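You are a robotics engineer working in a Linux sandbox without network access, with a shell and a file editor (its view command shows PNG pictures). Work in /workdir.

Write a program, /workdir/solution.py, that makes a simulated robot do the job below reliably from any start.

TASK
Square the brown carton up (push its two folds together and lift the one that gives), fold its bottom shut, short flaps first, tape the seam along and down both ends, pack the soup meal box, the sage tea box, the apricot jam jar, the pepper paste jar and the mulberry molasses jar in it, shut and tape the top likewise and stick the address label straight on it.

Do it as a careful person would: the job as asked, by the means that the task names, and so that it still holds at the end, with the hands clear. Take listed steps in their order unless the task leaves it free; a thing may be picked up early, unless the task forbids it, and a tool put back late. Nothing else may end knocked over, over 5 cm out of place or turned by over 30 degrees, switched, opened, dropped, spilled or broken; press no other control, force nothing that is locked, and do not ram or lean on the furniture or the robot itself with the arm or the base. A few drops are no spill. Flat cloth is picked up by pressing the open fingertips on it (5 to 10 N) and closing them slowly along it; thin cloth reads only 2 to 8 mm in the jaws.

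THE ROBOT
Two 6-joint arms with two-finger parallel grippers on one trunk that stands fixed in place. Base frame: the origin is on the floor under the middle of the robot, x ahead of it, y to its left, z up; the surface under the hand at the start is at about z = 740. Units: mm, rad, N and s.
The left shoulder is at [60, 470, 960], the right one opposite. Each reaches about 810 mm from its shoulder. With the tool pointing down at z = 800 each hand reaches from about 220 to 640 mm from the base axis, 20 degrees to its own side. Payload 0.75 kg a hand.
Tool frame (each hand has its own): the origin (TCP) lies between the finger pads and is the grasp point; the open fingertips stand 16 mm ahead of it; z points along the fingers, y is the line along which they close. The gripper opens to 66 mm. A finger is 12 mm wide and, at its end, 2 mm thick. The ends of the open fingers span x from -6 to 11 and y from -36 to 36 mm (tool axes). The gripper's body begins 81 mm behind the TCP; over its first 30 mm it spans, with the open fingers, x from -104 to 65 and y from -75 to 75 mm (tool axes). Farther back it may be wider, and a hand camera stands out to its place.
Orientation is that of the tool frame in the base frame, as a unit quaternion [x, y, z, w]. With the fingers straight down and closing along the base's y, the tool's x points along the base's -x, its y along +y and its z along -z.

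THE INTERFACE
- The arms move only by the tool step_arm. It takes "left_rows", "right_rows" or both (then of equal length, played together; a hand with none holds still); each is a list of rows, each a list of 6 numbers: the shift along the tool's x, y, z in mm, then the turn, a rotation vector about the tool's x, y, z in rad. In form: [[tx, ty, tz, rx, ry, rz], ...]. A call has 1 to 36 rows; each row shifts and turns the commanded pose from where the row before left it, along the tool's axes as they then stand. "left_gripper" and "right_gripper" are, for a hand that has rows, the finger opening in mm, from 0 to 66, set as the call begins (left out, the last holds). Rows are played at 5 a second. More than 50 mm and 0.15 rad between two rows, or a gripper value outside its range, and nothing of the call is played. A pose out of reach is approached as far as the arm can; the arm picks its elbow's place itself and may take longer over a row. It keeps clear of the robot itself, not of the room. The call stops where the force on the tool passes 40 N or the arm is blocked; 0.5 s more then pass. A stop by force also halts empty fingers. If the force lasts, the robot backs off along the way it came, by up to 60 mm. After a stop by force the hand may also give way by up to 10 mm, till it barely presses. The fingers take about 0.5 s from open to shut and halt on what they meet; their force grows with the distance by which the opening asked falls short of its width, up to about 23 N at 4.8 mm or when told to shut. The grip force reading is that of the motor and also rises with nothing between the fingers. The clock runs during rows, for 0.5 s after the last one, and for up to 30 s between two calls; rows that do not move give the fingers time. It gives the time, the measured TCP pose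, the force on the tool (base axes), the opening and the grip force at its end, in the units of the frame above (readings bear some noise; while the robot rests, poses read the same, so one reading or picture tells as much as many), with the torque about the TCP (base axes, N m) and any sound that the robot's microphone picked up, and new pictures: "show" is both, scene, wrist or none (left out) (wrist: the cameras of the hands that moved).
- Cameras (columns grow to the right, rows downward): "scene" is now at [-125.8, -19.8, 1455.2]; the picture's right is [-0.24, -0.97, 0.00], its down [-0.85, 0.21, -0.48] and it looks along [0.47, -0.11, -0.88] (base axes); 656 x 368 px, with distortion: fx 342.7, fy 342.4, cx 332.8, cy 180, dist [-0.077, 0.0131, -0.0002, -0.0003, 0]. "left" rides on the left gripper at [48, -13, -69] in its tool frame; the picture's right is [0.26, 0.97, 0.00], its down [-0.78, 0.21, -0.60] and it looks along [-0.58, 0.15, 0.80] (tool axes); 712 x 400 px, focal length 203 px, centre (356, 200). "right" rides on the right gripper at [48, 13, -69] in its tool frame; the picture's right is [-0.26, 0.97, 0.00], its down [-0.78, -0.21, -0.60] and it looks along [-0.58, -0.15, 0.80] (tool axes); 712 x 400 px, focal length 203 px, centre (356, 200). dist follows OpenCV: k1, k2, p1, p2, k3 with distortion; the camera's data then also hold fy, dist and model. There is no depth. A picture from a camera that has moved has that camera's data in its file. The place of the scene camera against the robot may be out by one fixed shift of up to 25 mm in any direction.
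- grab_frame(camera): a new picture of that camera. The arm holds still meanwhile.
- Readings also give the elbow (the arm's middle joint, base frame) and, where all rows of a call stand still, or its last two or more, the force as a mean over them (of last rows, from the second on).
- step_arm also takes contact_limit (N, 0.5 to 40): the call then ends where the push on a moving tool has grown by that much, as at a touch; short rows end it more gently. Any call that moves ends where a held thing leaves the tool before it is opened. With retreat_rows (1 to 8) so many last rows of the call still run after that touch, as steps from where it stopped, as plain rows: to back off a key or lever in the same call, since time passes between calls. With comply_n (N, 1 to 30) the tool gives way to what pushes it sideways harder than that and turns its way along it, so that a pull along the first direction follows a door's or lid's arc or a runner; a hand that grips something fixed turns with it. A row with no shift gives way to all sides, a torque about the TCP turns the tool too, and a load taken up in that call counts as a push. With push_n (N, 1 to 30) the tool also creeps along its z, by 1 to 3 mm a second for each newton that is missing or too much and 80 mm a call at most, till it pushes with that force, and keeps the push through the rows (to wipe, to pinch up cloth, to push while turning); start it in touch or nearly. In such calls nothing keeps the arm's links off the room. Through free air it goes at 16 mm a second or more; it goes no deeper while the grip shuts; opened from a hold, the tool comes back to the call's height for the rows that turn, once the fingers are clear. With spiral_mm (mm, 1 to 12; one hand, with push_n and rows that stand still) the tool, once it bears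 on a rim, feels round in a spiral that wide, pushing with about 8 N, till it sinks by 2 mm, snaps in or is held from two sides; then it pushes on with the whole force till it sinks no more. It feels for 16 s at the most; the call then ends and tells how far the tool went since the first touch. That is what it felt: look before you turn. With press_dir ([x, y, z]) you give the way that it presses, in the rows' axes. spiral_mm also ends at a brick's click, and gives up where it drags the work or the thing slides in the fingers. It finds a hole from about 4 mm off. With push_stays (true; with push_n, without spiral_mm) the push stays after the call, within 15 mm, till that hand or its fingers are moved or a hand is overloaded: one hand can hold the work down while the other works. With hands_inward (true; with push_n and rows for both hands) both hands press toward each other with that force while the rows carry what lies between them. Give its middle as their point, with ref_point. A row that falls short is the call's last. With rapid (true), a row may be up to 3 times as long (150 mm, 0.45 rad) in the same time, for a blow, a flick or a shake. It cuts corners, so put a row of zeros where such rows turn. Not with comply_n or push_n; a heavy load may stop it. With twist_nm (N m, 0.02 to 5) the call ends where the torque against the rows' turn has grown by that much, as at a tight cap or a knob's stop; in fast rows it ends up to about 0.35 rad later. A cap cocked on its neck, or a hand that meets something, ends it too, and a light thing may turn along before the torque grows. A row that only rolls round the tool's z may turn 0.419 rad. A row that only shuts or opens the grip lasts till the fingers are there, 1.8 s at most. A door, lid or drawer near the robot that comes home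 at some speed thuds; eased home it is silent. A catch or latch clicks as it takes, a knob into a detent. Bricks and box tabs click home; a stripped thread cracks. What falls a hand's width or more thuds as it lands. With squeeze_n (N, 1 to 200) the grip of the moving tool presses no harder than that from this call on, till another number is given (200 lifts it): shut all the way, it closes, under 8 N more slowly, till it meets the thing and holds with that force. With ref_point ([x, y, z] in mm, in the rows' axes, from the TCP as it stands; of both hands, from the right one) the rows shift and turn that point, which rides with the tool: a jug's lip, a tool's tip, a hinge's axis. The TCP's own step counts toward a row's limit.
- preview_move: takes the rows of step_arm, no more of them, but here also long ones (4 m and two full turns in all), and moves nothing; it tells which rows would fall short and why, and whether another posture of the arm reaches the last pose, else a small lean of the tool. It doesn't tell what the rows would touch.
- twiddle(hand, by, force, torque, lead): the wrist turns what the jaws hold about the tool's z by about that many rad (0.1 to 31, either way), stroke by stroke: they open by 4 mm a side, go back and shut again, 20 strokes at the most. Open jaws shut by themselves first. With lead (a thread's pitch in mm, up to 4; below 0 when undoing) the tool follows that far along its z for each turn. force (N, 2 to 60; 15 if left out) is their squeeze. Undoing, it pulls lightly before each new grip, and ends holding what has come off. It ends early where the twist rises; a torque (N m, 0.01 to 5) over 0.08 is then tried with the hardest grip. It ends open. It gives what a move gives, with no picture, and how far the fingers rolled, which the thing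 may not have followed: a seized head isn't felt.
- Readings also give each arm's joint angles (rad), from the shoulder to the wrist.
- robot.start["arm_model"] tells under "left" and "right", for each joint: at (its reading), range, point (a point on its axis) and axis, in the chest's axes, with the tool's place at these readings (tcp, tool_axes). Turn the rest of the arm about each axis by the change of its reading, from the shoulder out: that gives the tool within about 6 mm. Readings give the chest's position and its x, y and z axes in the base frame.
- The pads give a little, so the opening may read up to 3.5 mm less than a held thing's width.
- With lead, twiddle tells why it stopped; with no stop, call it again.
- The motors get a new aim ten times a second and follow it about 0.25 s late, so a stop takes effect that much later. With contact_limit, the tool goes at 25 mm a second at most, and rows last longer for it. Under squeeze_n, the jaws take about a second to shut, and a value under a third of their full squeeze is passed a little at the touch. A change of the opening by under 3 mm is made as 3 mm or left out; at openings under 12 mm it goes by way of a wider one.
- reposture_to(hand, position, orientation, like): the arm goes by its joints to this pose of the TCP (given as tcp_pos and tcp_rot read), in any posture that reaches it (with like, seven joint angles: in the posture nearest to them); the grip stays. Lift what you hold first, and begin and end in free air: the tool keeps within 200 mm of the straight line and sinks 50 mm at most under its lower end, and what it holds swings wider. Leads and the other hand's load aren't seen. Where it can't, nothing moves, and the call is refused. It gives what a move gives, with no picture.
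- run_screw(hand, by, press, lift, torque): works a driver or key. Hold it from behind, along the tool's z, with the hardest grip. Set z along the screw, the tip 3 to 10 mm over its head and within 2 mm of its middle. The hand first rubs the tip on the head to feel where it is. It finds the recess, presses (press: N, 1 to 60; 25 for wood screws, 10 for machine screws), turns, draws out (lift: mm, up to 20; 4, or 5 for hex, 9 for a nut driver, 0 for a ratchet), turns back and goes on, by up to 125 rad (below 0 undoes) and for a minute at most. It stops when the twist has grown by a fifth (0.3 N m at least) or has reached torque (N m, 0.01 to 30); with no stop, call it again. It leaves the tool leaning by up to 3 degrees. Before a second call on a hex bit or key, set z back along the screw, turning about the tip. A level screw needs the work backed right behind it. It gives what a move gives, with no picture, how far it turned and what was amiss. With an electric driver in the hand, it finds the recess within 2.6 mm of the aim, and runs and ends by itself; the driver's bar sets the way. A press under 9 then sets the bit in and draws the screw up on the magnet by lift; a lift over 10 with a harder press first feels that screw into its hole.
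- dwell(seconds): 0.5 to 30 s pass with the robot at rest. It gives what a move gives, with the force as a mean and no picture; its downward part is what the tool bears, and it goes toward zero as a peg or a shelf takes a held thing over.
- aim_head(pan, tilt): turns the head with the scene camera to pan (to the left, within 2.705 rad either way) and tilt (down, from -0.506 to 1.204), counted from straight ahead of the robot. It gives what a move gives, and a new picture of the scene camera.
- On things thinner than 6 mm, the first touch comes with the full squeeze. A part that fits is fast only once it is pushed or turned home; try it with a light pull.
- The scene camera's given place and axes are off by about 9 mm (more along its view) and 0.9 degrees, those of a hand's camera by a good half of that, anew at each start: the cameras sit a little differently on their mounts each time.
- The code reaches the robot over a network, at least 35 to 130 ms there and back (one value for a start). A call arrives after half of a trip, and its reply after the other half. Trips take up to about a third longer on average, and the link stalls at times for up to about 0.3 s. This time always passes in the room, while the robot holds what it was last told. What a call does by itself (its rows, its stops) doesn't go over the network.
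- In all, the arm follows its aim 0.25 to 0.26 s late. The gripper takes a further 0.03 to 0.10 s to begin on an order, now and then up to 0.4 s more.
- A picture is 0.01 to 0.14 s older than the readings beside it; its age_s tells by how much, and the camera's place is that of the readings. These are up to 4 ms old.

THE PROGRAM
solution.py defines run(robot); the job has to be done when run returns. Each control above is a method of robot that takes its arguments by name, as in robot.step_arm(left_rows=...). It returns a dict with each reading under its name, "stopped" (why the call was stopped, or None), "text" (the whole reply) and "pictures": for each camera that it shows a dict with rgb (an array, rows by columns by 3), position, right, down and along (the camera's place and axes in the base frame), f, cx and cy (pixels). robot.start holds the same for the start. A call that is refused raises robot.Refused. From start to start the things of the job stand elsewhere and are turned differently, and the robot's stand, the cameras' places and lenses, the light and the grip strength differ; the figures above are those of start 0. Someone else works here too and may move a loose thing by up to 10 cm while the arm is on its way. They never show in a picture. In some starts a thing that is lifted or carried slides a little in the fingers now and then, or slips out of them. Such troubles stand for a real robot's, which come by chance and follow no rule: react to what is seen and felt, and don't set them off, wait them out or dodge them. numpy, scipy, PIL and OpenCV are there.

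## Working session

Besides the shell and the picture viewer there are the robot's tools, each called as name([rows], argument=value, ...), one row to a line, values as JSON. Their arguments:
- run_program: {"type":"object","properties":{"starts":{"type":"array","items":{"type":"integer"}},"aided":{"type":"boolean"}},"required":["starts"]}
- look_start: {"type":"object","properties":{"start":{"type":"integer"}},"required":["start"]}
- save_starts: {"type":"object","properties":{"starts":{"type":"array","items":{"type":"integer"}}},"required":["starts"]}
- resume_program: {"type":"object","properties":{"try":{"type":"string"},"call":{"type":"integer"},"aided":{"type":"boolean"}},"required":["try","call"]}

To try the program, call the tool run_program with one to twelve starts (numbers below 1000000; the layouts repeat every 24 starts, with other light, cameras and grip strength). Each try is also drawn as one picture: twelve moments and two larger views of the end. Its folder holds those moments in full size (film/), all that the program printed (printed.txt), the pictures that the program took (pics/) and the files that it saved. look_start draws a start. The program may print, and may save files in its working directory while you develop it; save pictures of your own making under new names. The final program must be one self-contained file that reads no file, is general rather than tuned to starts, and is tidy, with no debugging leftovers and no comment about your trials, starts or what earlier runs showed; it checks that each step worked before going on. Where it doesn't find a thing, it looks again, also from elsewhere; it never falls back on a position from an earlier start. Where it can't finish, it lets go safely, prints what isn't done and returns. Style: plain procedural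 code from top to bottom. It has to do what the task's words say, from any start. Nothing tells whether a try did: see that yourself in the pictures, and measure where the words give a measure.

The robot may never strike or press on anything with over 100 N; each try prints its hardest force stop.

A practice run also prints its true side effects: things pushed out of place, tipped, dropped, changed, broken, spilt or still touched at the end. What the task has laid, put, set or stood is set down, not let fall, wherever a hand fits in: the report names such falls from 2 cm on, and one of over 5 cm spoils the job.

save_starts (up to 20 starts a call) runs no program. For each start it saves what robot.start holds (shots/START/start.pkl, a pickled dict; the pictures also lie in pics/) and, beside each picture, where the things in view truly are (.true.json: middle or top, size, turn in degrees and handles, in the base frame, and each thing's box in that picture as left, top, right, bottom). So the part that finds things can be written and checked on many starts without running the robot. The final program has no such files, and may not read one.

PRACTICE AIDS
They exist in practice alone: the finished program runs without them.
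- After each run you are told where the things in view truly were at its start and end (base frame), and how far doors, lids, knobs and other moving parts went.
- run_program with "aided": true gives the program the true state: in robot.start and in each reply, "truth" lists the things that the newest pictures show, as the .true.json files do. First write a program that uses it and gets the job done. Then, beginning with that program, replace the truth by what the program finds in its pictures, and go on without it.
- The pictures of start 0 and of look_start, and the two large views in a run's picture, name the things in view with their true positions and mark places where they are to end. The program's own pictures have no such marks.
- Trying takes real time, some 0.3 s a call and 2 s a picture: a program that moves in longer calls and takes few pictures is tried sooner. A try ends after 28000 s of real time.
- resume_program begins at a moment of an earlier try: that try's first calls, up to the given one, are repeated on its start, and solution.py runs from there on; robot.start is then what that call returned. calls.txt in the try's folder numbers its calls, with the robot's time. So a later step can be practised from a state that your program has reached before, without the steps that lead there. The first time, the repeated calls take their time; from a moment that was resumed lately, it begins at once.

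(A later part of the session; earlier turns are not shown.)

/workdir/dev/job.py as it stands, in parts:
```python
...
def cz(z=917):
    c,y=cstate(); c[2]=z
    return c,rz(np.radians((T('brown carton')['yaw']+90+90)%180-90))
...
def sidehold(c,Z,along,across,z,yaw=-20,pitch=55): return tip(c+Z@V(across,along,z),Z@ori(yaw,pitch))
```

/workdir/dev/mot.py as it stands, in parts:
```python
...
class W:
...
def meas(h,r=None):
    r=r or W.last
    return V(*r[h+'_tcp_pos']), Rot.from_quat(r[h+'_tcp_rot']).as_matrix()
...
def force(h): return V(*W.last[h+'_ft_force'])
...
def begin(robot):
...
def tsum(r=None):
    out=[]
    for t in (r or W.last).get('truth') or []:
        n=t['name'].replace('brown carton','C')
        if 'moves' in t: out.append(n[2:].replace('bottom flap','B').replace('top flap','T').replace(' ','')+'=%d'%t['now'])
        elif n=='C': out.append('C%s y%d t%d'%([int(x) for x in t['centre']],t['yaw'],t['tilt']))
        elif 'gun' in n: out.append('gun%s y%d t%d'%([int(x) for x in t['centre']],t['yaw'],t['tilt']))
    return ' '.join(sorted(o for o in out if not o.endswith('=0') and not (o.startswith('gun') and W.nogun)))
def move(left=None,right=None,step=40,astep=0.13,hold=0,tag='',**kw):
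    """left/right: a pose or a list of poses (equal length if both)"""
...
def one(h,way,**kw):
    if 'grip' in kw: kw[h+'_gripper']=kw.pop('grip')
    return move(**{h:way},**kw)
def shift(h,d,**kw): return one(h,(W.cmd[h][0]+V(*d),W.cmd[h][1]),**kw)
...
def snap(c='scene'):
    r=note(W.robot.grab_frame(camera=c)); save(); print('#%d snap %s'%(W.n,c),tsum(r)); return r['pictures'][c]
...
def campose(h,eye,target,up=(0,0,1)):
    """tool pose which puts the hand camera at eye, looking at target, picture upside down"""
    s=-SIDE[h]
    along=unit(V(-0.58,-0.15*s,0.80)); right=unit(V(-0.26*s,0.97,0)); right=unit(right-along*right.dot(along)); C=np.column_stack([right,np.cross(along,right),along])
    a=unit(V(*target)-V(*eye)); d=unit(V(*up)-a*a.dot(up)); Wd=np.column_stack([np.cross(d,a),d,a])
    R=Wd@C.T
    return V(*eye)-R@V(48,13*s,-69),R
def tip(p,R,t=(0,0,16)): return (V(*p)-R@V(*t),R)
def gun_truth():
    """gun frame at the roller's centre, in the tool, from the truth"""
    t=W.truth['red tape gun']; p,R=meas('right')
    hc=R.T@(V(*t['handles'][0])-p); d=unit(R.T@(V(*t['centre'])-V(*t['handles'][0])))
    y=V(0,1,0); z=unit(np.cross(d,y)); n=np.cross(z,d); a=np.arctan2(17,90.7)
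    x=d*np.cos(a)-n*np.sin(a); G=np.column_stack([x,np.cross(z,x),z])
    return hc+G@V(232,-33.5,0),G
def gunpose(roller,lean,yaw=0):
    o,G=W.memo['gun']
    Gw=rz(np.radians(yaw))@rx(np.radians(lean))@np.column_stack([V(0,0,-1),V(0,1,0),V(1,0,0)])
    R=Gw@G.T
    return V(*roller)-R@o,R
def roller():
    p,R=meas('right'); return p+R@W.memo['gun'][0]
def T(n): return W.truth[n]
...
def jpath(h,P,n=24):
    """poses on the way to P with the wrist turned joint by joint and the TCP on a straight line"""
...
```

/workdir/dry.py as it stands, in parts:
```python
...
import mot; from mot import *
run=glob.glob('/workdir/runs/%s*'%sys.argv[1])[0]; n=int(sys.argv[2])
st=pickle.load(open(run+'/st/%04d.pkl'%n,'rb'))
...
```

View /workdir/tmp/m.png

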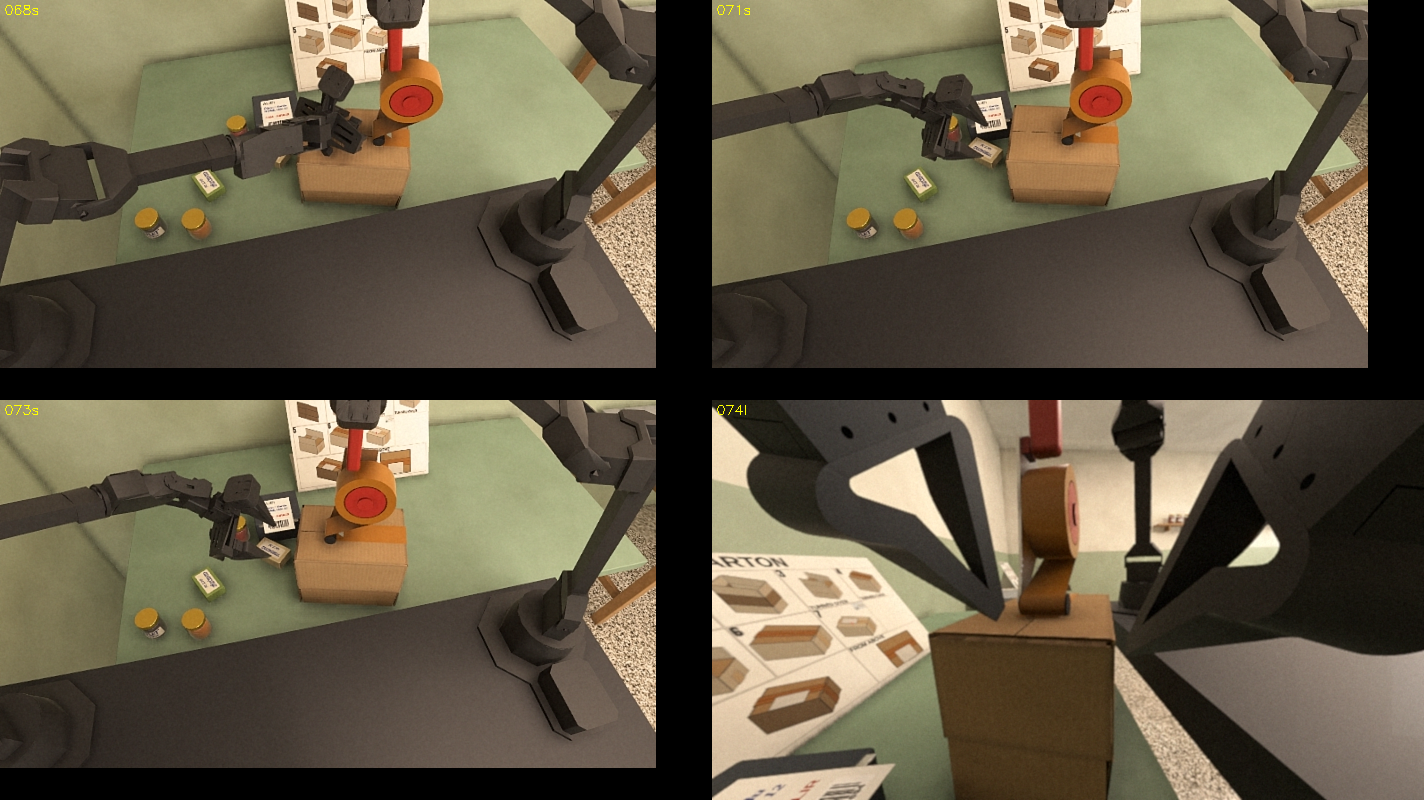

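```bash
cd /workdir; cat > solution.py <<'E'
import sys; sys.path.insert(0,'/workdir/dev')
from job import *
def run(robot):
    begin(robot); W.nogun=False
    c,Z=cz(); yaw=np.degrees(np.arctan2(Z[1,0],Z[0,0]))+180
    def at(u,z,lean,x=0): return gunpose(c+Z@V(x,-u,z),lean,yaw)
    def go(*p,**k):
        one('right',[at(*a) for a in p],step=5,astep=.04,show='scene',**k); print('  roller',Z.T@(roller()-c),Z.T@(meas('right')[0]+meas('right')[1]@gun_truth()[0]-c))
    go((-50,40,0)); snap('left')
    R=Z@ori(-90,50)
    one('left',jpath('left',tip(c+Z@V(0,135,-75),R)),show='wrist')
    one('left',tip(c+Z@V(0,114,-75),R),step=8)
    d=V(-10,-140,0)
    move(left=(W.cmd['left'][0]+d,R),right=(W.cmd['right'][0]+d,W.cmd['right'][1]),step=6,show='both')
    shift('left',[0,120,60]); snap()
    c,Z=cz(); yaw=np.degrees(np.arctan2(Z[1,0],Z[0,0]))+180
    if W.dry: c+=d
    one('left',jpath('left',campose('left',c+Z@V(120,220,10),c+Z@V(0,110,0))))
    go((-45,14,0),(-105,14,0)); snap('left')
E
python3 dry.py 050 74; tail -1 runs/050*/calls.txt
```

```text
  File "/workdir/solution.py", line 14, in run
RuntimeError: reach left 0.00 [[0.82, 0.73, 1.41, 1.11, 0.81, -1.75], [0.87, 0.81, 1.26, 1.06, 0.81, -1.63], [0.91, 0.9, 1.08, 0.98, 0.82, -1.5], [0.96, 1.01, 0.85, 0.89, 0.86, -1.34], [0.99, 1.22, 0.44, 0.76, 0.97, -1.12]]

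136 348.0 s grab_frame
```

```bash
cd /workdir; sed -i 's/R=Z@ori(-90,50)/R=Z@ori(-80,62)/; s/d=V(-10,-140,0)/d=V(-5,-125,0)/' solution.py; python3 dry.py 050 74
```

```text
  File "/workdir/solution.py", line 18, in run
RuntimeError: jpath: out of reach [ 419.4 -146.2  920.2] 741
```

```bash
cd /workdir; sed -i 's/c+Z@V(120,220,10)/c+Z@V(-85,265,20)/' solution.py; python3 dry.py 050 74
```

```text
dry run ok
```

resume_program(try="050_start0", call=136, aided=true)

```text
start 0: the program ran to its end; ended at 374 s after 10 calls; force stops 0; side effects: pc gun is still touched; picture: runs/051_start0/film.png
truly, at the start (base frame, mm): brown carton middle [395.0, -225.0, 742.0], turned -90.0 degrees; soup meal box middle [424.0, 32.0, 754.0], turned -46.0 degrees; brown carton inside top [350.0, -225.0, 818.0], turned -90.0 degrees; sage tea box middle [385.0, 181.0, 753.0], turned 118.0 degrees; apricot jam jar middle [268.0, 204.0, 770.0], turned 156.0 degrees; pepper paste jar middle [531.0, 94.0, 770.0], turned 77.0 degrees; mulberry molasses jar middle [290.0, 120.0, 770.0], turned -90.0 degrees; address label middle [520.0, -15.0, 815.0], turned -90.0 degrees; brown carton left bottom flap middle [310.0, -190.0, 748.0], turned to 0.0 degrees (shut 90.0, open 0.0); brown carton left wall middle [395.0, -190.0, 748.0], turned to 2.0 degrees (shut 90.0, open 0.0); brown carton front bottom flap middle [306.0, -225.0, 742.0], turned to 0.0 degrees (shut 90.0, open 0.0); brown carton left top flap middle [480.0, -190.0, 748.0], turned to 0.0 degrees (shut 90.0, open 0.0); brown carton front top flap middle [484.0, -225.0, 742.0], turned to 0.0 degrees (shut 90.0, open 0.0); label feeder middle [546.0, -15.0, 777.0], turned -90.0 degrees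; brown carton back bottom flap middle [306.0, -375.0, 751.0], turned to 0.0 degrees (shut 90.0, open 0.0); brown carton back wall middle [395.0, -375.0, 751.0], turned to 178.0 degrees (shut 90.0, open 0.0)
truly, at the end (base frame, mm): brown carton middle [227.0, -291.0, 866.0], turned -97.0 degrees; soup meal box middle [447.0, 15.0, 754.0], turned -43.0 degrees; brown carton inside top [303.0, -300.0, 911.0], turned -97.0 degrees; sage tea box middle [385.0, 181.0, 753.0], turned 118.0 degrees; apricot jam jar middle [268.0, 204.0, 770.0], turned 156.0 degrees; pepper paste jar middle [531.0, 94.0, 770.0], turned 77.0 degrees; mulberry molasses jar middle [291.0, 307.0, 770.0], turned -91.0 degrees; address label middle [520.0, -15.0, 815.0], turned -90.0 degrees; red tape gun middle [305.0, -172.0, 1058.0], turned 176.0 degrees; brown carton left wall middle [316.0, -190.0, 866.0], turned to 89.6 degrees (shut 90.0, open 0.0); brown carton left bottom flap middle [312.0, -227.0, 913.0], turned to 89.9 degrees (shut 90.0, open 0.0); brown carton left top flap middle [317.0, -189.0, 782.0], turned to -1.1 degrees (shut 90.0, open 0.0); brown carton front bottom flap middle [265.0, -296.0, 917.0], turned to 90.2 degrees (shut 90.0, open 0.0); brown carton back bottom flap middle [342.0, -306.0, 917.0], turned to 90.2 degrees (shut 90.0, open 0.0); brown carton back wall middle [380.0, -310.0, 866.0], turned to 90.4 degrees (shut 90.0, open 0.0); brown carton front top flap middle [228.0, -291.0, 778.0], turned to 1.4 degrees (shut 90.0, open 0.0)
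truly, parts that move: brown carton left bottom flap turns from 90 (shut) to 0 (open) degrees: 0 at the start, 0 to 90 on the way, 89.9 at the end; brown carton left wall turns from 90 (shut) to 0 (open) degrees: 2 at the start, 2 to 89.6 on the way, 89.6 at the end; brown carton front bottom flap turns from 90 (shut) to 0 (open) degrees: 0 at the start, 0 to 90.3 on the way, 90.2 at the end; brown carton left top flap turns from 90 (shut) to 0 (open) degrees: 0 at the start, -1.1 to 0 on the way, -1.1 at the end; brown carton front top flap turns from 90 (shut) to 0 (open) degrees: 0 at the start, 0 to 8.3 on the way, 1.4 at the end; brown carton back bottom flap turns from 90 (shut) to 0 (open) degrees: 0 at the start, 0 to 90.3 on the way, 90.2 at the end; brown carton back wall turns from 90 (shut) to 0 (open) degrees: 178 at the start, 90.4 to 178 on the way, 90.4 at the end; brown carton right bottom flap turns from 90 (shut) to 0 (open) degrees: 90 at the start, 90 to 90 on the way, 90 at the end
resumed from /workdir/runs/050_start0/st/0074.pkl
#75  r [ 335 -148 1189] e[-1  1 -7] [-1  0  0] F[ -5  -9 -12] w22 C[257, -140, 866] y-105 t90 backB=90 backwall=90 frontB=90 frontT=2 gun[323, -161, 1086] y164 t89 leftB=90 leftT=-1 leftwall=89
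  roller [ 0.2 45.8 32.2] [-5.5 51.2 29.8]
#76 snap left C[257, -140, 866] y-105 t90 backB=90 backwall=90 frontB=90 frontT=2 gun[323, -160, 1086] y164 t89 leftB=90 leftT=-1 leftwall=89
#77  l [358 -21 853] e[-4 -2  4] [0 0 0] F[-4  4  3] w66 C[257, -140, 866] y-105 t90 backB=90 backwall=90 frontB=90 frontT=2 gun[323, -160, 1086] y162 t89 leftB=90 leftT=-1 leftwall=89
#78  l [357 -37 852] e[0 2 2] [0 0 0] F[-5  6  3] w66 
#79  l [ 355 -163  851] e[3 1 2] [0 0 0] F[-7  9  3] w66 r [ 330 -269 1187] e[-2  5 -9] [-1  0  0] F[5 5 2] w22 C[229, -283, 866] y-97 t90 backB=90 backT=1 backwall=90 frontB=90 gun[317, -282, 1083] y167 t89 leftB=89 leftT=-1 leftwall=89
#80  l [351 -46 904] e[-1 -2 -5] [0 0 0] F[ 5 -6 -3] w66 
#81 snap scene C[229, -283, 866] y-97 t90 backB=90 backwall=90 frontB=90 gun[317, -282, 1083] y166 t89 leftB=89 leftT=-1 leftwall=89
#82  l [286 -34 919] e[ 1 -2 -7] [0 0 0] F[ 5 -6 -1] w66 
#83  r [ 316 -158 1161] e[-4  0 -9] [-1  0  0] F[ -4  -7 -11] w22 heard: snap, rip C[227, -291, 866] y-97 t90 backB=90 backwall=90 frontB=90 frontT=1 gun[305, -172, 1058] y176 t88 leftB=89 leftT=-1 leftwall=89
  roller [-5.2 98.7  4.6] [-11.8 105.9   2.1]
#84 snap left C[227, -291, 866] y-97 t90 backB=90 backwall=90 frontB=90 frontT=1 gun[305, -172, 1058] y176 t88 leftB=89 leftT=-1 leftwall=89
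```

```bash
cd /workdir; ./m 051 2 1 076l 081s 083s 084l
```

```text
(no output)
```

View /workdir/tmp/m.png

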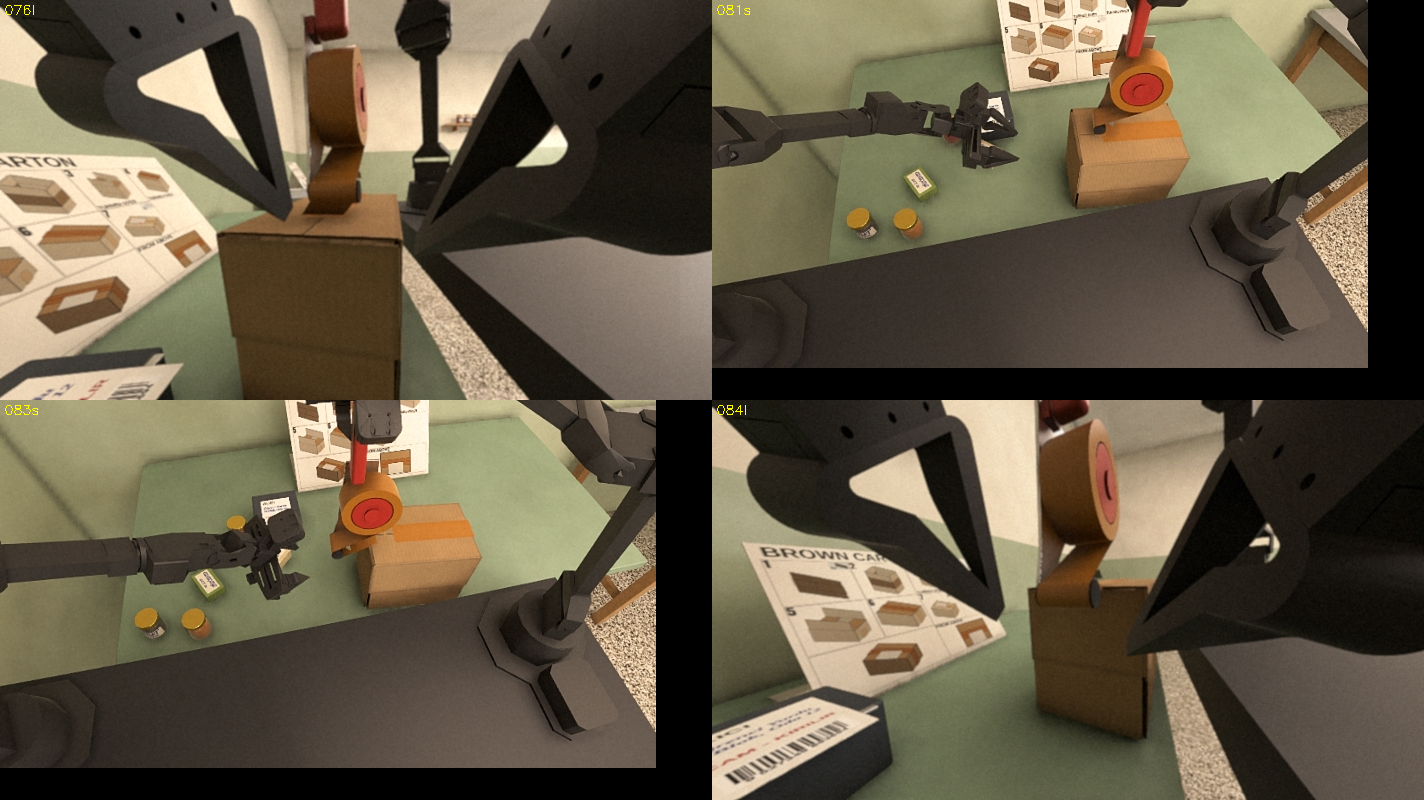

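```bash
cd /workdir; cat > z <<'E'
#!/usr/bin/env python3
# z run scale name:x,y,w,h ...  (wrist pictures are turned by 180 degrees first)
import sys,cv2,glob,numpy as np
d=glob.glob('/workdir/runs/%s*'%sys.argv[1])[0]; s=float(sys.argv[2]); ims=[]
for a in sys.argv[3:]:
    n,b=a.split(':'); x,y,w,h=map(int,b.split(','))
    im=cv2.imread(d+'/im/'+n+'.png')
    if n[-1]!='s': im=im[::-1,::-1]
    im=cv2.resize(im[y:y+h,x:x+w],None,fx=s,fy=s,interpolation=cv2.INTER_CUBIC); cv2.putText(im,n,(4,14),0,0.45,(0,255,255),1); ims.append(im)
H=max(i.shape[0] for i in ims)
cv2.imwrite('/workdir/tmp/m.png',np.hstack([np.pad(i,((0,H-i.shape[0]),(0,2),(0,0))) for i in ims]))
E
chmod +x z; ./z 051 3 076l:280,140,110,110 081s:345,85,140,110 083s:320,85,170,110
```

```text
(no output)
```

View /workdir/tmp/m.png

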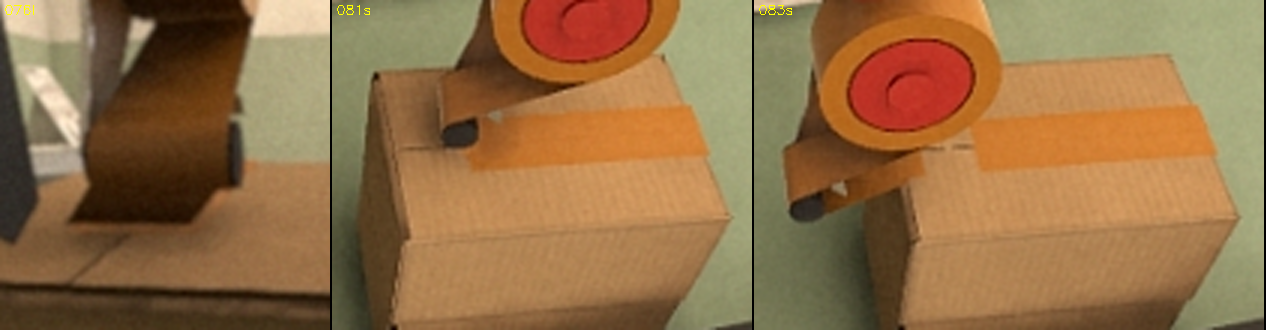

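```bash
cd /workdir; cat >> dev/job.py <<'E'
def cz(z=917):
    t=T('brown carton inside'); c=V(*t['top']); c[2]=z
    return c,rz(np.radians((t['yaw']+90+90)%180-90))
class Gun:
    def __init__(s,flip,z=917):
        s.c,s.Z=cz(z); s.k=1 if flip else -1; s.yaw=np.degrees(np.arctan2(s.Z[1,0],s.Z[0,0]))+180*flip
    def at(s,u,z,lean,x=0): return gunpose(s.c+s.Z@V(x,s.k*u,z),lean,s.yaw)
    def go(s,*p,step=5,astep=.04,**k):
        v=W.verbose; W.verbose=False
        r=one('right',[s.at(*a) for a in p],step=step,astep=astep,**k); W.verbose=v
        o=s.Z.T@(roller()-s.c)
        print('#%d'%W.n,p[-1],'roller u%.0f z%.0f x%.0f'%(s.k*o[1],o[2],o[0]),'F',(s.Z.T@force('right')).round(),'w%.1f'%r['right_gripper_width'],[l for l in r['text'].split('\n') if 'heard' in l],r['stopped'] or '',tsum().split(' back')[0] if r['pictures'] else '')
        return r
E
cat > solution.py <<'E'
import sys; sys.path.insert(0,'/workdir/dev')
from job import *
def run(robot):
    begin(robot); W.nogun=False
    g=Gun(True)
    for p in ((170,0,0),(165,-15,0),(155,-25,0),(145,-30,0),(135,-30,0),(128,-30,0),(128,-40,0)): g.go(p)
    snap('left'); snap()
    for p in ((145,-30,0),(145,10,0),(145,40,0),(145,70,0)): g.go(p)
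    snap('left'); snap()
    g=Gun(True)
    g.go((40,60,5),step=15); g.go((40,12,5)); g.go((70,12,5)); snap()
    for z in (30,45,60,75,90,105,120): g.go((70,z,5))
    snap()
E
python3 dry.py 051 84; tail -1 runs/051*/calls.txt
```

```text
  File "/workdir/solution.py", line 12, in run
RuntimeError: reach right -0.07 [[0.88, 0.12, 0.77, -0.32, 2.18, -2.35], [0.88, 0.14, 0.72, -0.33, 2.2, -2.36], [0.88, 0.16, 0.66, -0.34, 2.24, -2.38], [0.88, 0.19, 0.6, -0.35, 2.27, -2.39]]

146 374.4 s grab_frame
```

```bash
cd /workdir; sed -i 's/g.go((40,60,5),step=15); g.go((40,12,5)); g.go((70,12,5))/g.go((40,60,0),step=15); g.go((40,12,0)); g.go((70,12,0))/; s/g.go((70,z,5))/g.go((70,z,0))/; s/75,90,105,120/75,90/' solution.py; python3 dry.py 051 84
```

```text
dry run ok
```

resume_program(try="051_start0", call=146, aided=true)

```text
start 0: the program ran to its end; ended at 403 s after 25 calls; force stops 0; side effects: pc gun is still touched; picture: runs/052_start0/film.png
truly, at the start (base frame, mm): brown carton middle [395.0, -225.0, 742.0], turned -90.0 degrees; soup meal box middle [424.0, 32.0, 754.0], turned -46.0 degrees; brown carton inside top [350.0, -225.0, 818.0], turned -90.0 degrees; sage tea box middle [385.0, 181.0, 753.0], turned 118.0 degrees; apricot jam jar middle [268.0, 204.0, 770.0], turned 156.0 degrees; pepper paste jar middle [531.0, 94.0, 770.0], turned 77.0 degrees; mulberry molasses jar middle [290.0, 120.0, 770.0], turned -90.0 degrees; address label middle [520.0, -15.0, 815.0], turned -90.0 degrees; brown carton left bottom flap middle [310.0, -190.0, 748.0], turned to 0.0 degrees (shut 90.0, open 0.0); brown carton left wall middle [395.0, -190.0, 748.0], turned to 2.0 degrees (shut 90.0, open 0.0); brown carton front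 bottom flap middle [306.0, -225.0, 742.0], turned to 0.0 degrees (shut 90.0, open 0.0); brown carton left top flap middle [480.0, -190.0, 748.0], turned to 0.0 degrees (shut 90.0, open 0.0); brown carton front top flap middle [484.0, -225.0, 742.0], turned to 0.0 degrees (shut 90.0, open 0.0); label feeder middle [546.0, -15.0, 777.0], turned -90.0 degrees; brown carton back bottom flap middle [306.0, -375.0, 751.0], turned to 0.0 degrees (shut 90.0, open 0.0); brown carton back wall middle [395.0, -375.0, 751.0], turned to 178.0 degrees (shut 90.0, open 0.0)
truly, at the end (base frame, mm): brown carton middle [223.0, -321.0, 866.0], turned -97.0 degrees; soup meal box middle [447.0, 15.0, 754.0], turned -43.0 degrees; brown carton inside top [299.0, -330.0, 911.0], turned -97.0 degrees; sage tea box middle [385.0, 181.0, 753.0], turned 118.0 degrees; apricot jam jar middle [268.0, 204.0, 770.0], turned 156.0 degrees; pepper paste jar middle [531.0, 94.0, 770.0], turned 77.0 degrees; mulberry molasses jar middle [291.0, 307.0, 770.0], turned -91.0 degrees; address label middle [520.0, -15.0, 815.0], turned -90.0 degrees; red tape gun middle [294.0, -308.0, 1136.0], turned 134.0 degrees; brown carton left wall middle [313.0, -219.0, 866.0], turned to 89.6 degrees (shut 90.0, open 0.0); brown carton left bottom flap middle [308.0, -257.0, 913.0], turned to 89.9 degrees (shut 90.0, open 0.0); brown carton left top flap middle [313.0, -219.0, 782.0], turned to -1.1 degrees (shut 90.0, open 0.0); brown carton front bottom flap middle [261.0, -325.0, 917.0], turned to 90.2 degrees (shut 90.0, open 0.0); brown carton back bottom flap middle [338.0, -335.0, 917.0], turned to 90.2 degrees (shut 90.0, open 0.0); label feeder middle [546.0, -15.0, 777.0], turned -90.0 degrees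; brown carton back wall middle [376.0, -340.0, 866.0], turned to 90.4 degrees (shut 90.0, open 0.0)
truly, parts that move: brown carton left bottom flap turns from 90 (shut) to 0 (open) degrees: 0 at the start, 0 to 90 on the way, 89.9 at the end; brown carton left wall turns from 90 (shut) to 0 (open) degrees: 2 at the start, 2 to 89.6 on the way, 89.6 at the end; brown carton front bottom flap turns from 90 (shut) to 0 (open) degrees: 0 at the start, 0 to 90.3 on the way, 90.2 at the end; brown carton left top flap turns from 90 (shut) to 0 (open) degrees: 0 at the start, -1.1 to 0 on the way, -1.1 at the end; brown carton front top flap turns from 90 (shut) to 0 (open) degrees: 0 at the start, 0 to 6.3 on the way, 1.4 at the end; brown carton back bottom flap turns from 90 (shut) to 0 (open) degrees: 0 at the start, 0 to 90.3 on the way, 90.2 at the end; brown carton back wall turns from 90 (shut) to 0 (open) degrees: 178 at the start, 90.4 to 178 on the way, 90.4 at the end; brown carton right bottom flap turns from 90 (shut) to 0 (open) degrees: 89.9 at the start, 89.9 to 89.9 on the way, 89.9 at the end
resumed from /workdir/runs/051_start0/st/0084.pkl
#85 (170, 0, 0) roller u167 z-12 x-3 F [5. 9. 1.] w21.6 []  
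#86 (165, -15, 0) roller u162 z-28 x-4 F [5. 8. 1.] w21.6 []  
#87 (155, -25, 0) roller u156 z-34 x-4 F [3. 8. 4.] w21.6 []  
#88 (145, -30, 0) roller u148 z-36 x-3 F [3. 9. 4.] w21.6 []  
#89 (135, -30, 0) roller u139 z-35 x-3 F [4. 8. 4.] w22.0 []  
#90 (128, -30, 0) roller u131 z-36 x-4 F [ 2. 10.  3.] w22.0 []  
#91 (128, -40, 0) roller u136 z-37 x-2 F [ 2.  8. 10.] w22.0 []  
#92 snap left C[223, -321, 866] y-97 t90 backB=90 backwall=90 frontB=90 gun[308, -211, 1014] y95 t89 leftB=89 leftT=-1 leftwall=89 rightB=89
#93 snap scene C[223, -321, 866] y-97 t90 backB=90 backwall=90 frontB=90 gun[308, -211, 1014] y95 t89 leftB=89 leftT=-1 leftwall=89 rightB=89
#94 (145, -30, 0) roller u137 z-40 x-5 F [-4. -7. -8.] w22.0 []  
#95 (145, 10, 0) roller u139 z1 x-5 F [-3. -6. -9.] w22.0 []  
#96 (145, 40, 0) roller u141 z30 x-5 F [ -4.  -7. -11.] w22.0 []  
#97 (145, 70, 0) roller u140 z62 x-5 F [ -4.  -8. -12.] w22.0 []  
#98 snap left C[223, -321, 866] y-97 t90 backB=90 backwall=90 frontB=90 gun[308, -203, 1115] y139 t89 leftB=89 leftT=-1 leftwall=89
#99 snap scene C[223, -321, 866] y-97 t90 backB=90 backwall=90 frontB=90 gun[308, -203, 1115] y139 t89 leftB=89 leftT=-1 leftwall=89
#100 (40, 60, 0) roller u40 z53 x-1 F [3. 4. 1.] w22.0 []  
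#101 (40, 12, 0) roller u41 z18 x4 F [ 2.  1. 13.] w22.0 ['heard: snap, rip']  
#102 (70, 12, 0) roller u67 z18 x6 F [-1. -5.  7.] w22.0 ['heard: rip']  
#103 snap scene C[223, -321, 866] y-97 t90 backB=90 frontB=90 gun[299, -311, 1070] y92 t90 leftB=89 leftT=-1 leftwall=89 rightB=89
#104 (70, 30, 0) roller u64 z22 x-3 F [ -2.  -5. -10.] w22.0 []  
#105 (70, 45, 0) roller u65 z37 x-5 F [ -3.  -4. -10.] w22.0 []  
#106 (70, 60, 0) roller u66 z53 x-5 F [ -2.  -4. -10.] w22.0 []  
#107 (70, 75, 0) roller u66 z68 x-5 F [ -3.  -4. -11.] w22.0 []  
#108 (70, 90, 0) roller u66 z83 x-6 F [ -3.  -4. -11.] w22.0 []  
#109 snap scene C[223, -321, 866] y-97 t90 backB=90 backwall=90 frontB=90 gun[294, -308, 1136] y134 t88 leftB=89 leftT=-1 leftwall=89
```

```bash
cd /workdir; ./z 052 2.6 093s:325,85,175,130 099s:325,65,175,150 103s:345,85,155,110 109s:345,65,155,130
```

```text
(no output)
```

View /workdir/tmp/m.png

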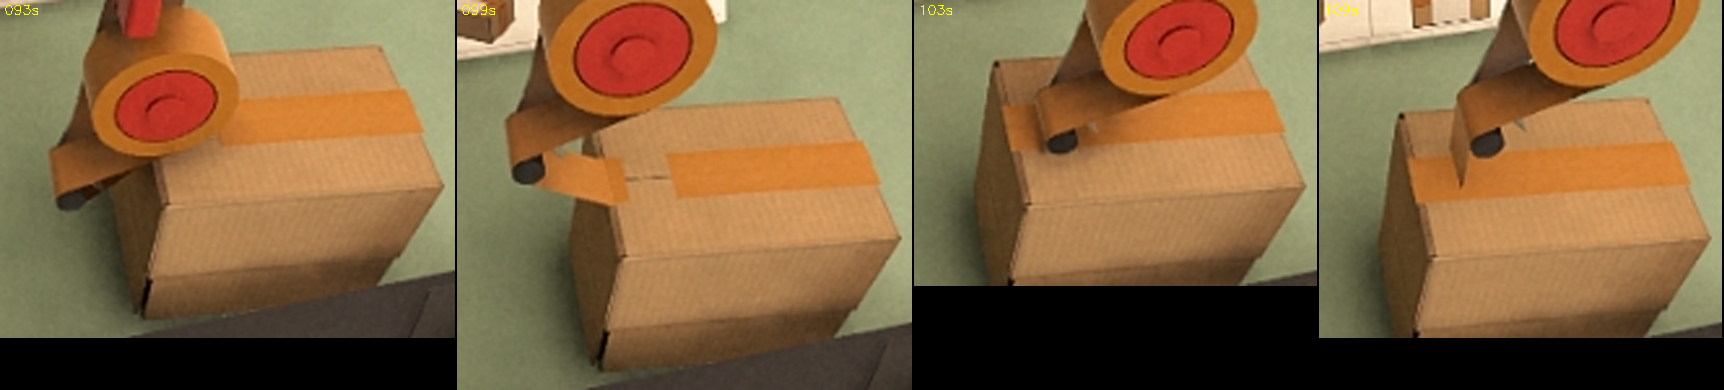

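```bash
cd /workdir; cat > solution.py <<'E'
import sys; sys.path.insert(0,'/workdir/dev')
from job import *
def run(robot):
    begin(robot); W.nogun=False
    g=Gun(True)
    g.go((72,14,0),step=10); g.go((90,14,0))
    for l in (-10,-20,-28,-35,-40): g.go((92,14,l))
    snap(); snap('left')
    for p in ((105,25,-42),(115,30,-50),(130,30,-60),(150,20,-70)): g.go(p)
    snap(); snap('left')
    for p in ((150,80,-40),(150,130,-30),(150,170,-30),(100,230,-30),(0,260,-20),(-100,260,-10)): g.go(p,step=15,astep=.08)
    snap()
E
python3 dry.py 052 109; tail -1 runs/052*/calls.txt
```

```text
  File "/workdir/solution.py", line 7, in run
RuntimeError: reach right -0.08 [[0.04, -0.58, 1.97, 0.41, 1.42, -2.91], [0.0, -0.59, 1.99, 0.44, 1.41, -2.95], [-0.04, -0.6, 2.01, 0.48, 1.42, -2.99], [-0.08, -0.6, 2.03, 0.51, 1.42, -3.03], [-0.12, -0.6, 2.05, 0.54, 1.42, -3.07], [-0.16, -0.6, 2.07, 0.57, 1.43, -3.11], [-0.2, -0.61, 2.09, 0.6, 1.44, 3.13]]

171 403.2 s grab_frame
```

```bash
cd /workdir; sed -i 's/for p in ((105,25,-42),(115,30,-50),(130,30,-60),(150,20,-70))/for p in ((105,14,-42),(130,14,-45),(150,10,-48))/' solution.py; python3 dry.py 052 109
```

```text
  File "/workdir/solution.py", line 7, in run
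RuntimeError: reach right -0.08 [[0.04, -0.58, 1.97, 0.41, 1.42, -2.91], [0.0, -0.59, 1.99, 0.44, 1.41, -2.95], [-0.04, -0.6, 2.01, 0.48, 1.42, -2.99], [-0.08, -0.6, 2.03, 0.51, 1.42, -3.03], [-0.12, -0.6, 2.05, 0.54, 1.42, -3.07], [-0.16, -0.6, 2.07, 0.57, 1.43, -3.11], [-0.2, -0.61, 2.09, 0.6, 1.44, 3.13]]
```

```bash
cd /workdir; cat > solution.py <<'E'
import sys; sys.path.insert(0,'/workdir/dev')
from job import *
def run(robot):
    begin(robot); W.nogun=False
    g=Gun(True)
    g.go((72,14,0),step=10); g.go((90,14,0))
    for l in (-10,-20,-27): g.go((92,14,l))
    for p in ((92,60,-20),(92,120,-20),(60,170,-15),(0,190,-10),(-80,190,-5),(-150,190,0)): g.go(p,step=15,astep=.08)
    snap()
    p=V(380,-430,1250)
    one('right',[(p,ori(165,-10)),(p,ori(80,0)),(p,ori(0,10)),(p,ori(0,38)),(p,ori(0,20))],step=25,astep=.08,show='both')
    W.memo['gun']=gun_truth(); print(W.memo['gun'][0])
    g=Gun(False)
    g.go((-100,70,15),(-150,60,12),(-150,-40,7),step=20,astep=.08)
    for u in (-135,-130,-125,-120,-115,-110): g.go((u,-40,7),show='scene')
    snap('left')
E
python3 dry.py 052 109
```

```text
  File "/workdir/solution.py", line 8, in run
RuntimeError: reach right -0.16 [[0.33, -0.18, 0.87, 0.12, 2.11, -2.58], [0.3, -0.16, 0.81, 0.11, 2.17, -2.61], [0.28, -0.13, 0.73, 0.11, 2.22, -2.64], [0.25, -0.09, 0.64, 0.1, 2.29, -2.67], [0.22, -0.04, 0.53, 0.09, 2.36, -2.71]]
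```

```bash
cd /workdir; sed -i 's/(60,170,-15),(0,190,-10),(-80,190,-5),(-150,190,0)/(100,160,-25),(160,160,-30),(200,130,-30),(230,100,-30),(100,130,-20),(0,130,-10),(-100,120,0),(-200,100,10)/' solution.py; python3 dry.py 052 109
```

```text
  File "/workdir/solution.py", line 8, in run
RuntimeError: reach right -0.07 [[0.08, -0.32, 1.14, -0.07, 2.08, -2.98], [0.06, -0.33, 1.16, -0.1, 2.07, -3.03], [0.03, -0.35, 1.19, -0.13, 2.06, -3.08], [0.0, -0.36, 1.22, -0.16, 2.04, -3.12], [-0.02, -0.37, 1.25, -0.19, 2.02, 3.12], [-0.05, -0.38, 1.28, -0.22, 2.0, 3.07]]
```

```bash
cd /workdir; sed -i 's/(0,130,-10),(-100,120,0),(-200,100,10)/(0,130,-5),(-100,100,10)/' solution.py; python3 dry.py 052 109
```

```text
  File "/workdir/solution.py", line 11, in run
RuntimeError: reach right -0.10 [[0.44, -0.29, 1.2, -0.34, 2.09, -2.79], [0.17, 0.06, 0.81, -0.09, 2.2, -2.06], [0.12, 0.11, 0.75, 0.02, 2.26, -1.04], [0.13, -0.01, 0.91, -0.01, 2.08, -0.03], [0.16, -0.17, 1.13, -0.06, 1.84, 0.13]]
```

```bash
cd /workdir; sed -i 's/p=V(380,-430,1250)/p=V(380,-430,1205)/' solution.py; python3 dry.py 052 109
```

```text
dry run ok
```

resume_program(try="052_start0", call=171, aided=true)

```text
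start 0: the program ran to its end; ended at 448 s after 25 calls; force stops 0; side effects: pc gun is still touched; picture: runs/053_start0/film.png
truly, at the start (base frame, mm): brown carton middle [395.0, -225.0, 742.0], turned -90.0 degrees; soup meal box middle [424.0, 32.0, 754.0], turned -46.0 degrees; brown carton inside top [350.0, -225.0, 818.0], turned -90.0 degrees; sage tea box middle [385.0, 181.0, 753.0], turned 118.0 degrees; apricot jam jar middle [268.0, 204.0, 770.0], turned 156.0 degrees; pepper paste jar middle [531.0, 94.0, 770.0], turned 77.0 degrees; mulberry molasses jar middle [290.0, 120.0, 770.0], turned -90.0 degrees; address label middle [520.0, -15.0, 815.0], turned -90.0 degrees; brown carton left bottom flap middle [310.0, -190.0, 748.0], turned to 0.0 degrees (shut 90.0, open 0.0); brown carton left wall middle [395.0, -190.0, 748.0], turned to 2.0 degrees (shut 90.0, open 0.0); brown carton front bottom flap middle [306.0, -225.0, 742.0], turned to 0.0 degrees (shut 90.0, open 0.0); brown carton left top flap middle [480.0, -190.0, 748.0], turned to 0.0 degrees (shut 90.0, open 0.0); brown carton front top flap middle [484.0, -225.0, 742.0], turned to 0.0 degrees (shut 90.0, open 0.0); label feeder middle [546.0, -15.0, 777.0], turned -90.0 degrees; brown carton back bottom flap middle [306.0, -375.0, 751.0], turned to 0.0 degrees (shut 90.0, open 0.0); brown carton back wall middle [395.0, -375.0, 751.0], turned to 178.0 degrees (shut 90.0, open 0.0)
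truly, at the end (base frame, mm): brown carton middle [222.0, -334.0, 866.0], turned -97.0 degrees; soup meal box middle [447.0, 15.0, 754.0], turned -43.0 degrees; brown carton inside top [298.0, -344.0, 911.0], turned -97.0 degrees; sage tea box middle [385.0, 181.0, 753.0], turned 118.0 degrees; apricot jam jar middle [268.0, 204.0, 770.0], turned 156.0 degrees; pepper paste jar middle [531.0, 94.0, 770.0], turned 77.0 degrees; mulberry molasses jar middle [291.0, 307.0, 770.0], turned -91.0 degrees; address label middle [520.0, -15.0, 815.0], turned -90.0 degrees; red tape gun middle [311.0, -184.0, 1009.0], turned 90.0 degrees; brown carton left wall middle [312.0, -233.0, 866.0], turned to 89.6 degrees (shut 90.0, open 0.0); brown carton left bottom flap middle [307.0, -271.0, 913.0], turned to 89.8 degrees (shut 90.0, open 0.0); brown carton front bottom flap middle [260.0, -339.0, 917.0], turned to 90.2 degrees (shut 90.0, open 0.0); brown carton left top flap middle [312.0, -232.0, 782.0], turned to -1.1 degrees (shut 90.0, open 0.0); brown carton back bottom flap middle [337.0, -349.0, 917.0], turned to 90.2 degrees (shut 90.0, open 0.0); brown carton right bottom flap middle [290.0, -417.0, 913.0], turned to 89.9 degrees (shut 90.0, open 0.0); brown carton back wall middle [375.0, -354.0, 866.0], turned to 90.4 degrees (shut 90.0, open 0.0)
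truly, parts that move: brown carton left bottom flap turns from 90 (shut) to 0 (open) degrees: 0 at the start, 0 to 89.9 on the way, 89.8 at the end; brown carton left wall turns from 90 (shut) to 0 (open) degrees: 2 at the start, 2 to 89.6 on the way, 89.6 at the end; brown carton front bottom flap turns from 90 (shut) to 0 (open) degrees: 0 at the start, 0 to 90.2 on the way, 90.2 at the end; brown carton left top flap turns from 90 (shut) to 0 (open) degrees: 0 at the start, -1.1 to 0 on the way, -1.1 at the end; brown carton front top flap turns from 90 (shut) to 0 (open) degrees: 0 at the start, 0 to 1.4 on the way, 1.4 at the end; brown carton back bottom flap turns from 90 (shut) to 0 (open) degrees: 0 at the start, 0 to 90.2 on the way, 90.2 at the end; brown carton back wall turns from 90 (shut) to 0 (open) degrees: 178 at the start, 90.4 to 178 on the way, 90.4 at the end; brown carton right bottom flap turns from 90 (shut) to 0 (open) degrees: 89.9 at the start, 89.9 to 89.9 on the way, 89.9 at the end
resumed from /workdir/runs/052_start0/st/0109.pkl
#110 (72, 14, 0) roller u71 z18 x2 F [ 3.  1. 10.] w22.0 []  
#111 (90, 14, 0) roller u88 z18 x4 F [-1. -4.  5.] w22.0 ['heard: rip']  
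#112 (92, 14, -10) roller u95 z16 x1 F [2. 2. 7.] w22.0 []  
#113 (92, 14, -20) roller u94 z14 x-1 F [2. 2. 5.] w22.0 []  
#114 (92, 14, -27) roller u94 z13 x-1 F [2. 2. 2.] w22.0 []  
#115 (92, 60, -20) roller u86 z50 x-5 F [ -3.  -2. -10.] w21.6 []  
#116 (92, 120, -20) roller u87 z110 x-7 F [ -4.  -1. -11.] w21.6 ['heard: snap']  
#117 (100, 160, -25) roller u93 z150 x-6 F [ -4.  -1. -11.] w21.6 []  
#118 (160, 160, -30) roller u151 z152 x0 F [1. 0. 0.] w21.6 []  
#119 (200, 130, -30) roller u193 z122 x-3 F [ 2. -0.  1.] w21.6 []  
#120 (230, 100, -30) roller u223 z92 x-3 F [ 1. -2. -0.] w21.6 []  
#121 (100, 130, -20) roller u96 z117 x-6 F [-1.  0. -8.] w21.6 []  
#122 (0, 130, -5) roller u-3 z124 x-6 F [ -3.  -3. -11.] w21.6 []  
#123 (-100, 100, 10) roller u-97 z96 x-5 F [4. 3. 2.] w22.0 []  
#124 snap scene C[223, -321, 866] y-97 t90 backB=90 backwall=90 frontB=90 gun[281, -453, 1155] y-97 t90 leftB=89 leftT=-1 leftwall=89
#125  r [ 382 -431 1196] e[ 2 -1 -9] [0 1 0] F[7 0 2] w22 
#126  r [ 374 -429 1196] e[-6  1 -9] [0 1 0] F[ -6   1 -10] w22 C[223, -321, 866] y-97 t90 backB=90 frontB=90 gun[394, -412, 1092] y-2 t86 leftB=89 leftT=-1 leftwall=89 rightB=89
[ 51.2 -33.3 238.9]
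#127 (-150, -40, 7) roller u-145 z-44 x-3 F [ 1. -0. -2.] w21.6 []  
#128 (-135, -40, 7) roller u-130 z-52 x-5 F [ 3.  7. -0.] w21.6 []  C[223, -321, 866] y-97 t90
#129 (-130, -40, 7) roller u-125 z-52 x-5 F [3. 8. 0.] w21.6 []  C[223, -321, 866] y-97 t90
#130 (-125, -40, 7) roller u-121 z-51 x-5 F [ 4.  7. -1.] w21.6 []  C[223, -321, 866] y-97 t90
#131 (-120, -40, 7) roller u-117 z-51 x-6 F [ 3.  7. -0.] w21.6 []  C[223, -324, 866] y-97 t90
#132 (-115, -40, 7) roller u-112 z-51 x-6 F [ 3.  7. -0.] w21.6 []  C[222, -328, 866] y-97 t90
#133 (-110, -40, 7) roller u-106 z-51 x-5 F [3. 7. 1.] w21.6 []  C[222, -334, 866] y-97 t90
#134 snap left C[222, -334, 866] y-97 t90 backB=90 backwall=90 frontB=90 gun[311, -184, 1009] y90 t91 leftB=89 leftT=-1 leftwall=89 rightB=89
```

```bash
cd /workdir; ./z 053 2.6 124s:345,65,175,140 133s:325,75,175,140 134l:230,130,200,190
```

```text
(no output)
```

View /workdir/tmp/m.png

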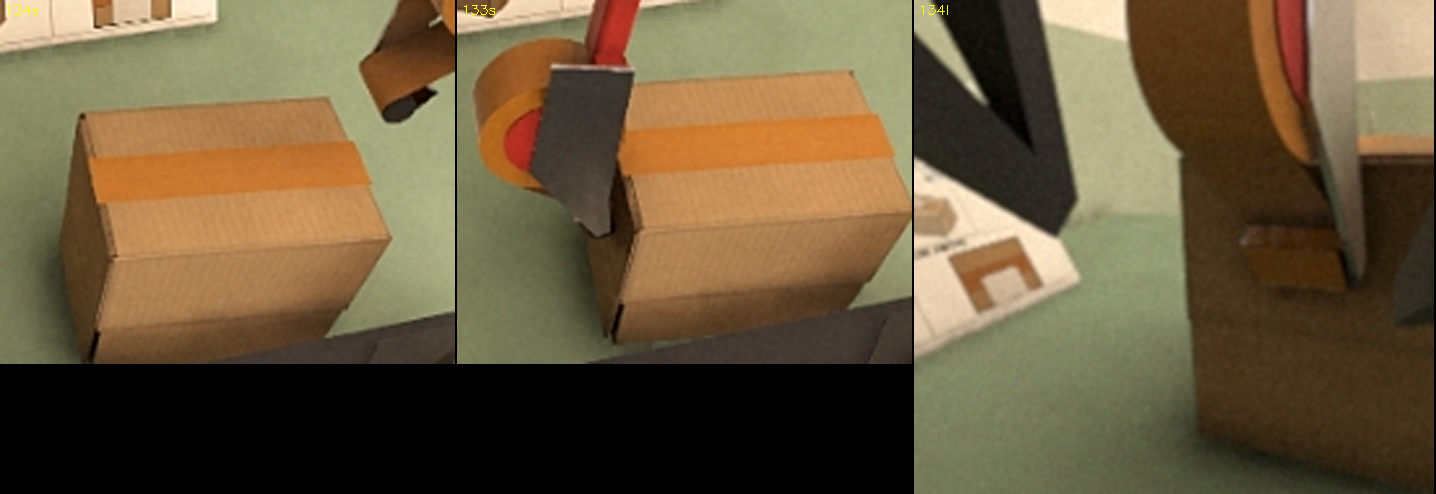

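```bash
cd /workdir; cat > solution.py <<'E'
import sys; sys.path.insert(0,'/workdir/dev')
from job import *
def run(robot):
    begin(robot); W.nogun=False
    c,Z=cz()
    one('left',sidehold(c,Z,10,0,75,-33),step=15)
    one('left',sidehold(c,Z,-5,-50,65,-33,45),step=10,grip=50)
    one('left',sidehold(c,Z,-5,-48,5,-33,45),step=8,show='both')
    one('left',sidehold(c,Z,-5,-55,-35,-33,45),step=8,show='both')
    one('right',(V(380,-380,1230),ori(0,57)),step=25,astep=.04,hold=3)
    one('right',(V(400,-380,1180),ori(0,36)),step=25,astep=.04,show='both')
    W.memo['gun']=gun_truth(); print(W.memo['gun'][0],W.memo['gun'][1]*100)
    g=Gun(False)
    g.go((100,110,30,40),(-80,90,35,40),(-150,60,33,20),(-150,10,25),(-148,-45,12),step=25,astep=.06,show='both')
    print(gun_truth()[0])
    for u in (-130,-122,-115,-108,-100): g.go((u,-45,10),show='scene')
    for z in (-30,-15,0,10): g.go((-105,z,12))
    snap()
E
python3 dry.py 047 54
```

```text
dry run ok
```

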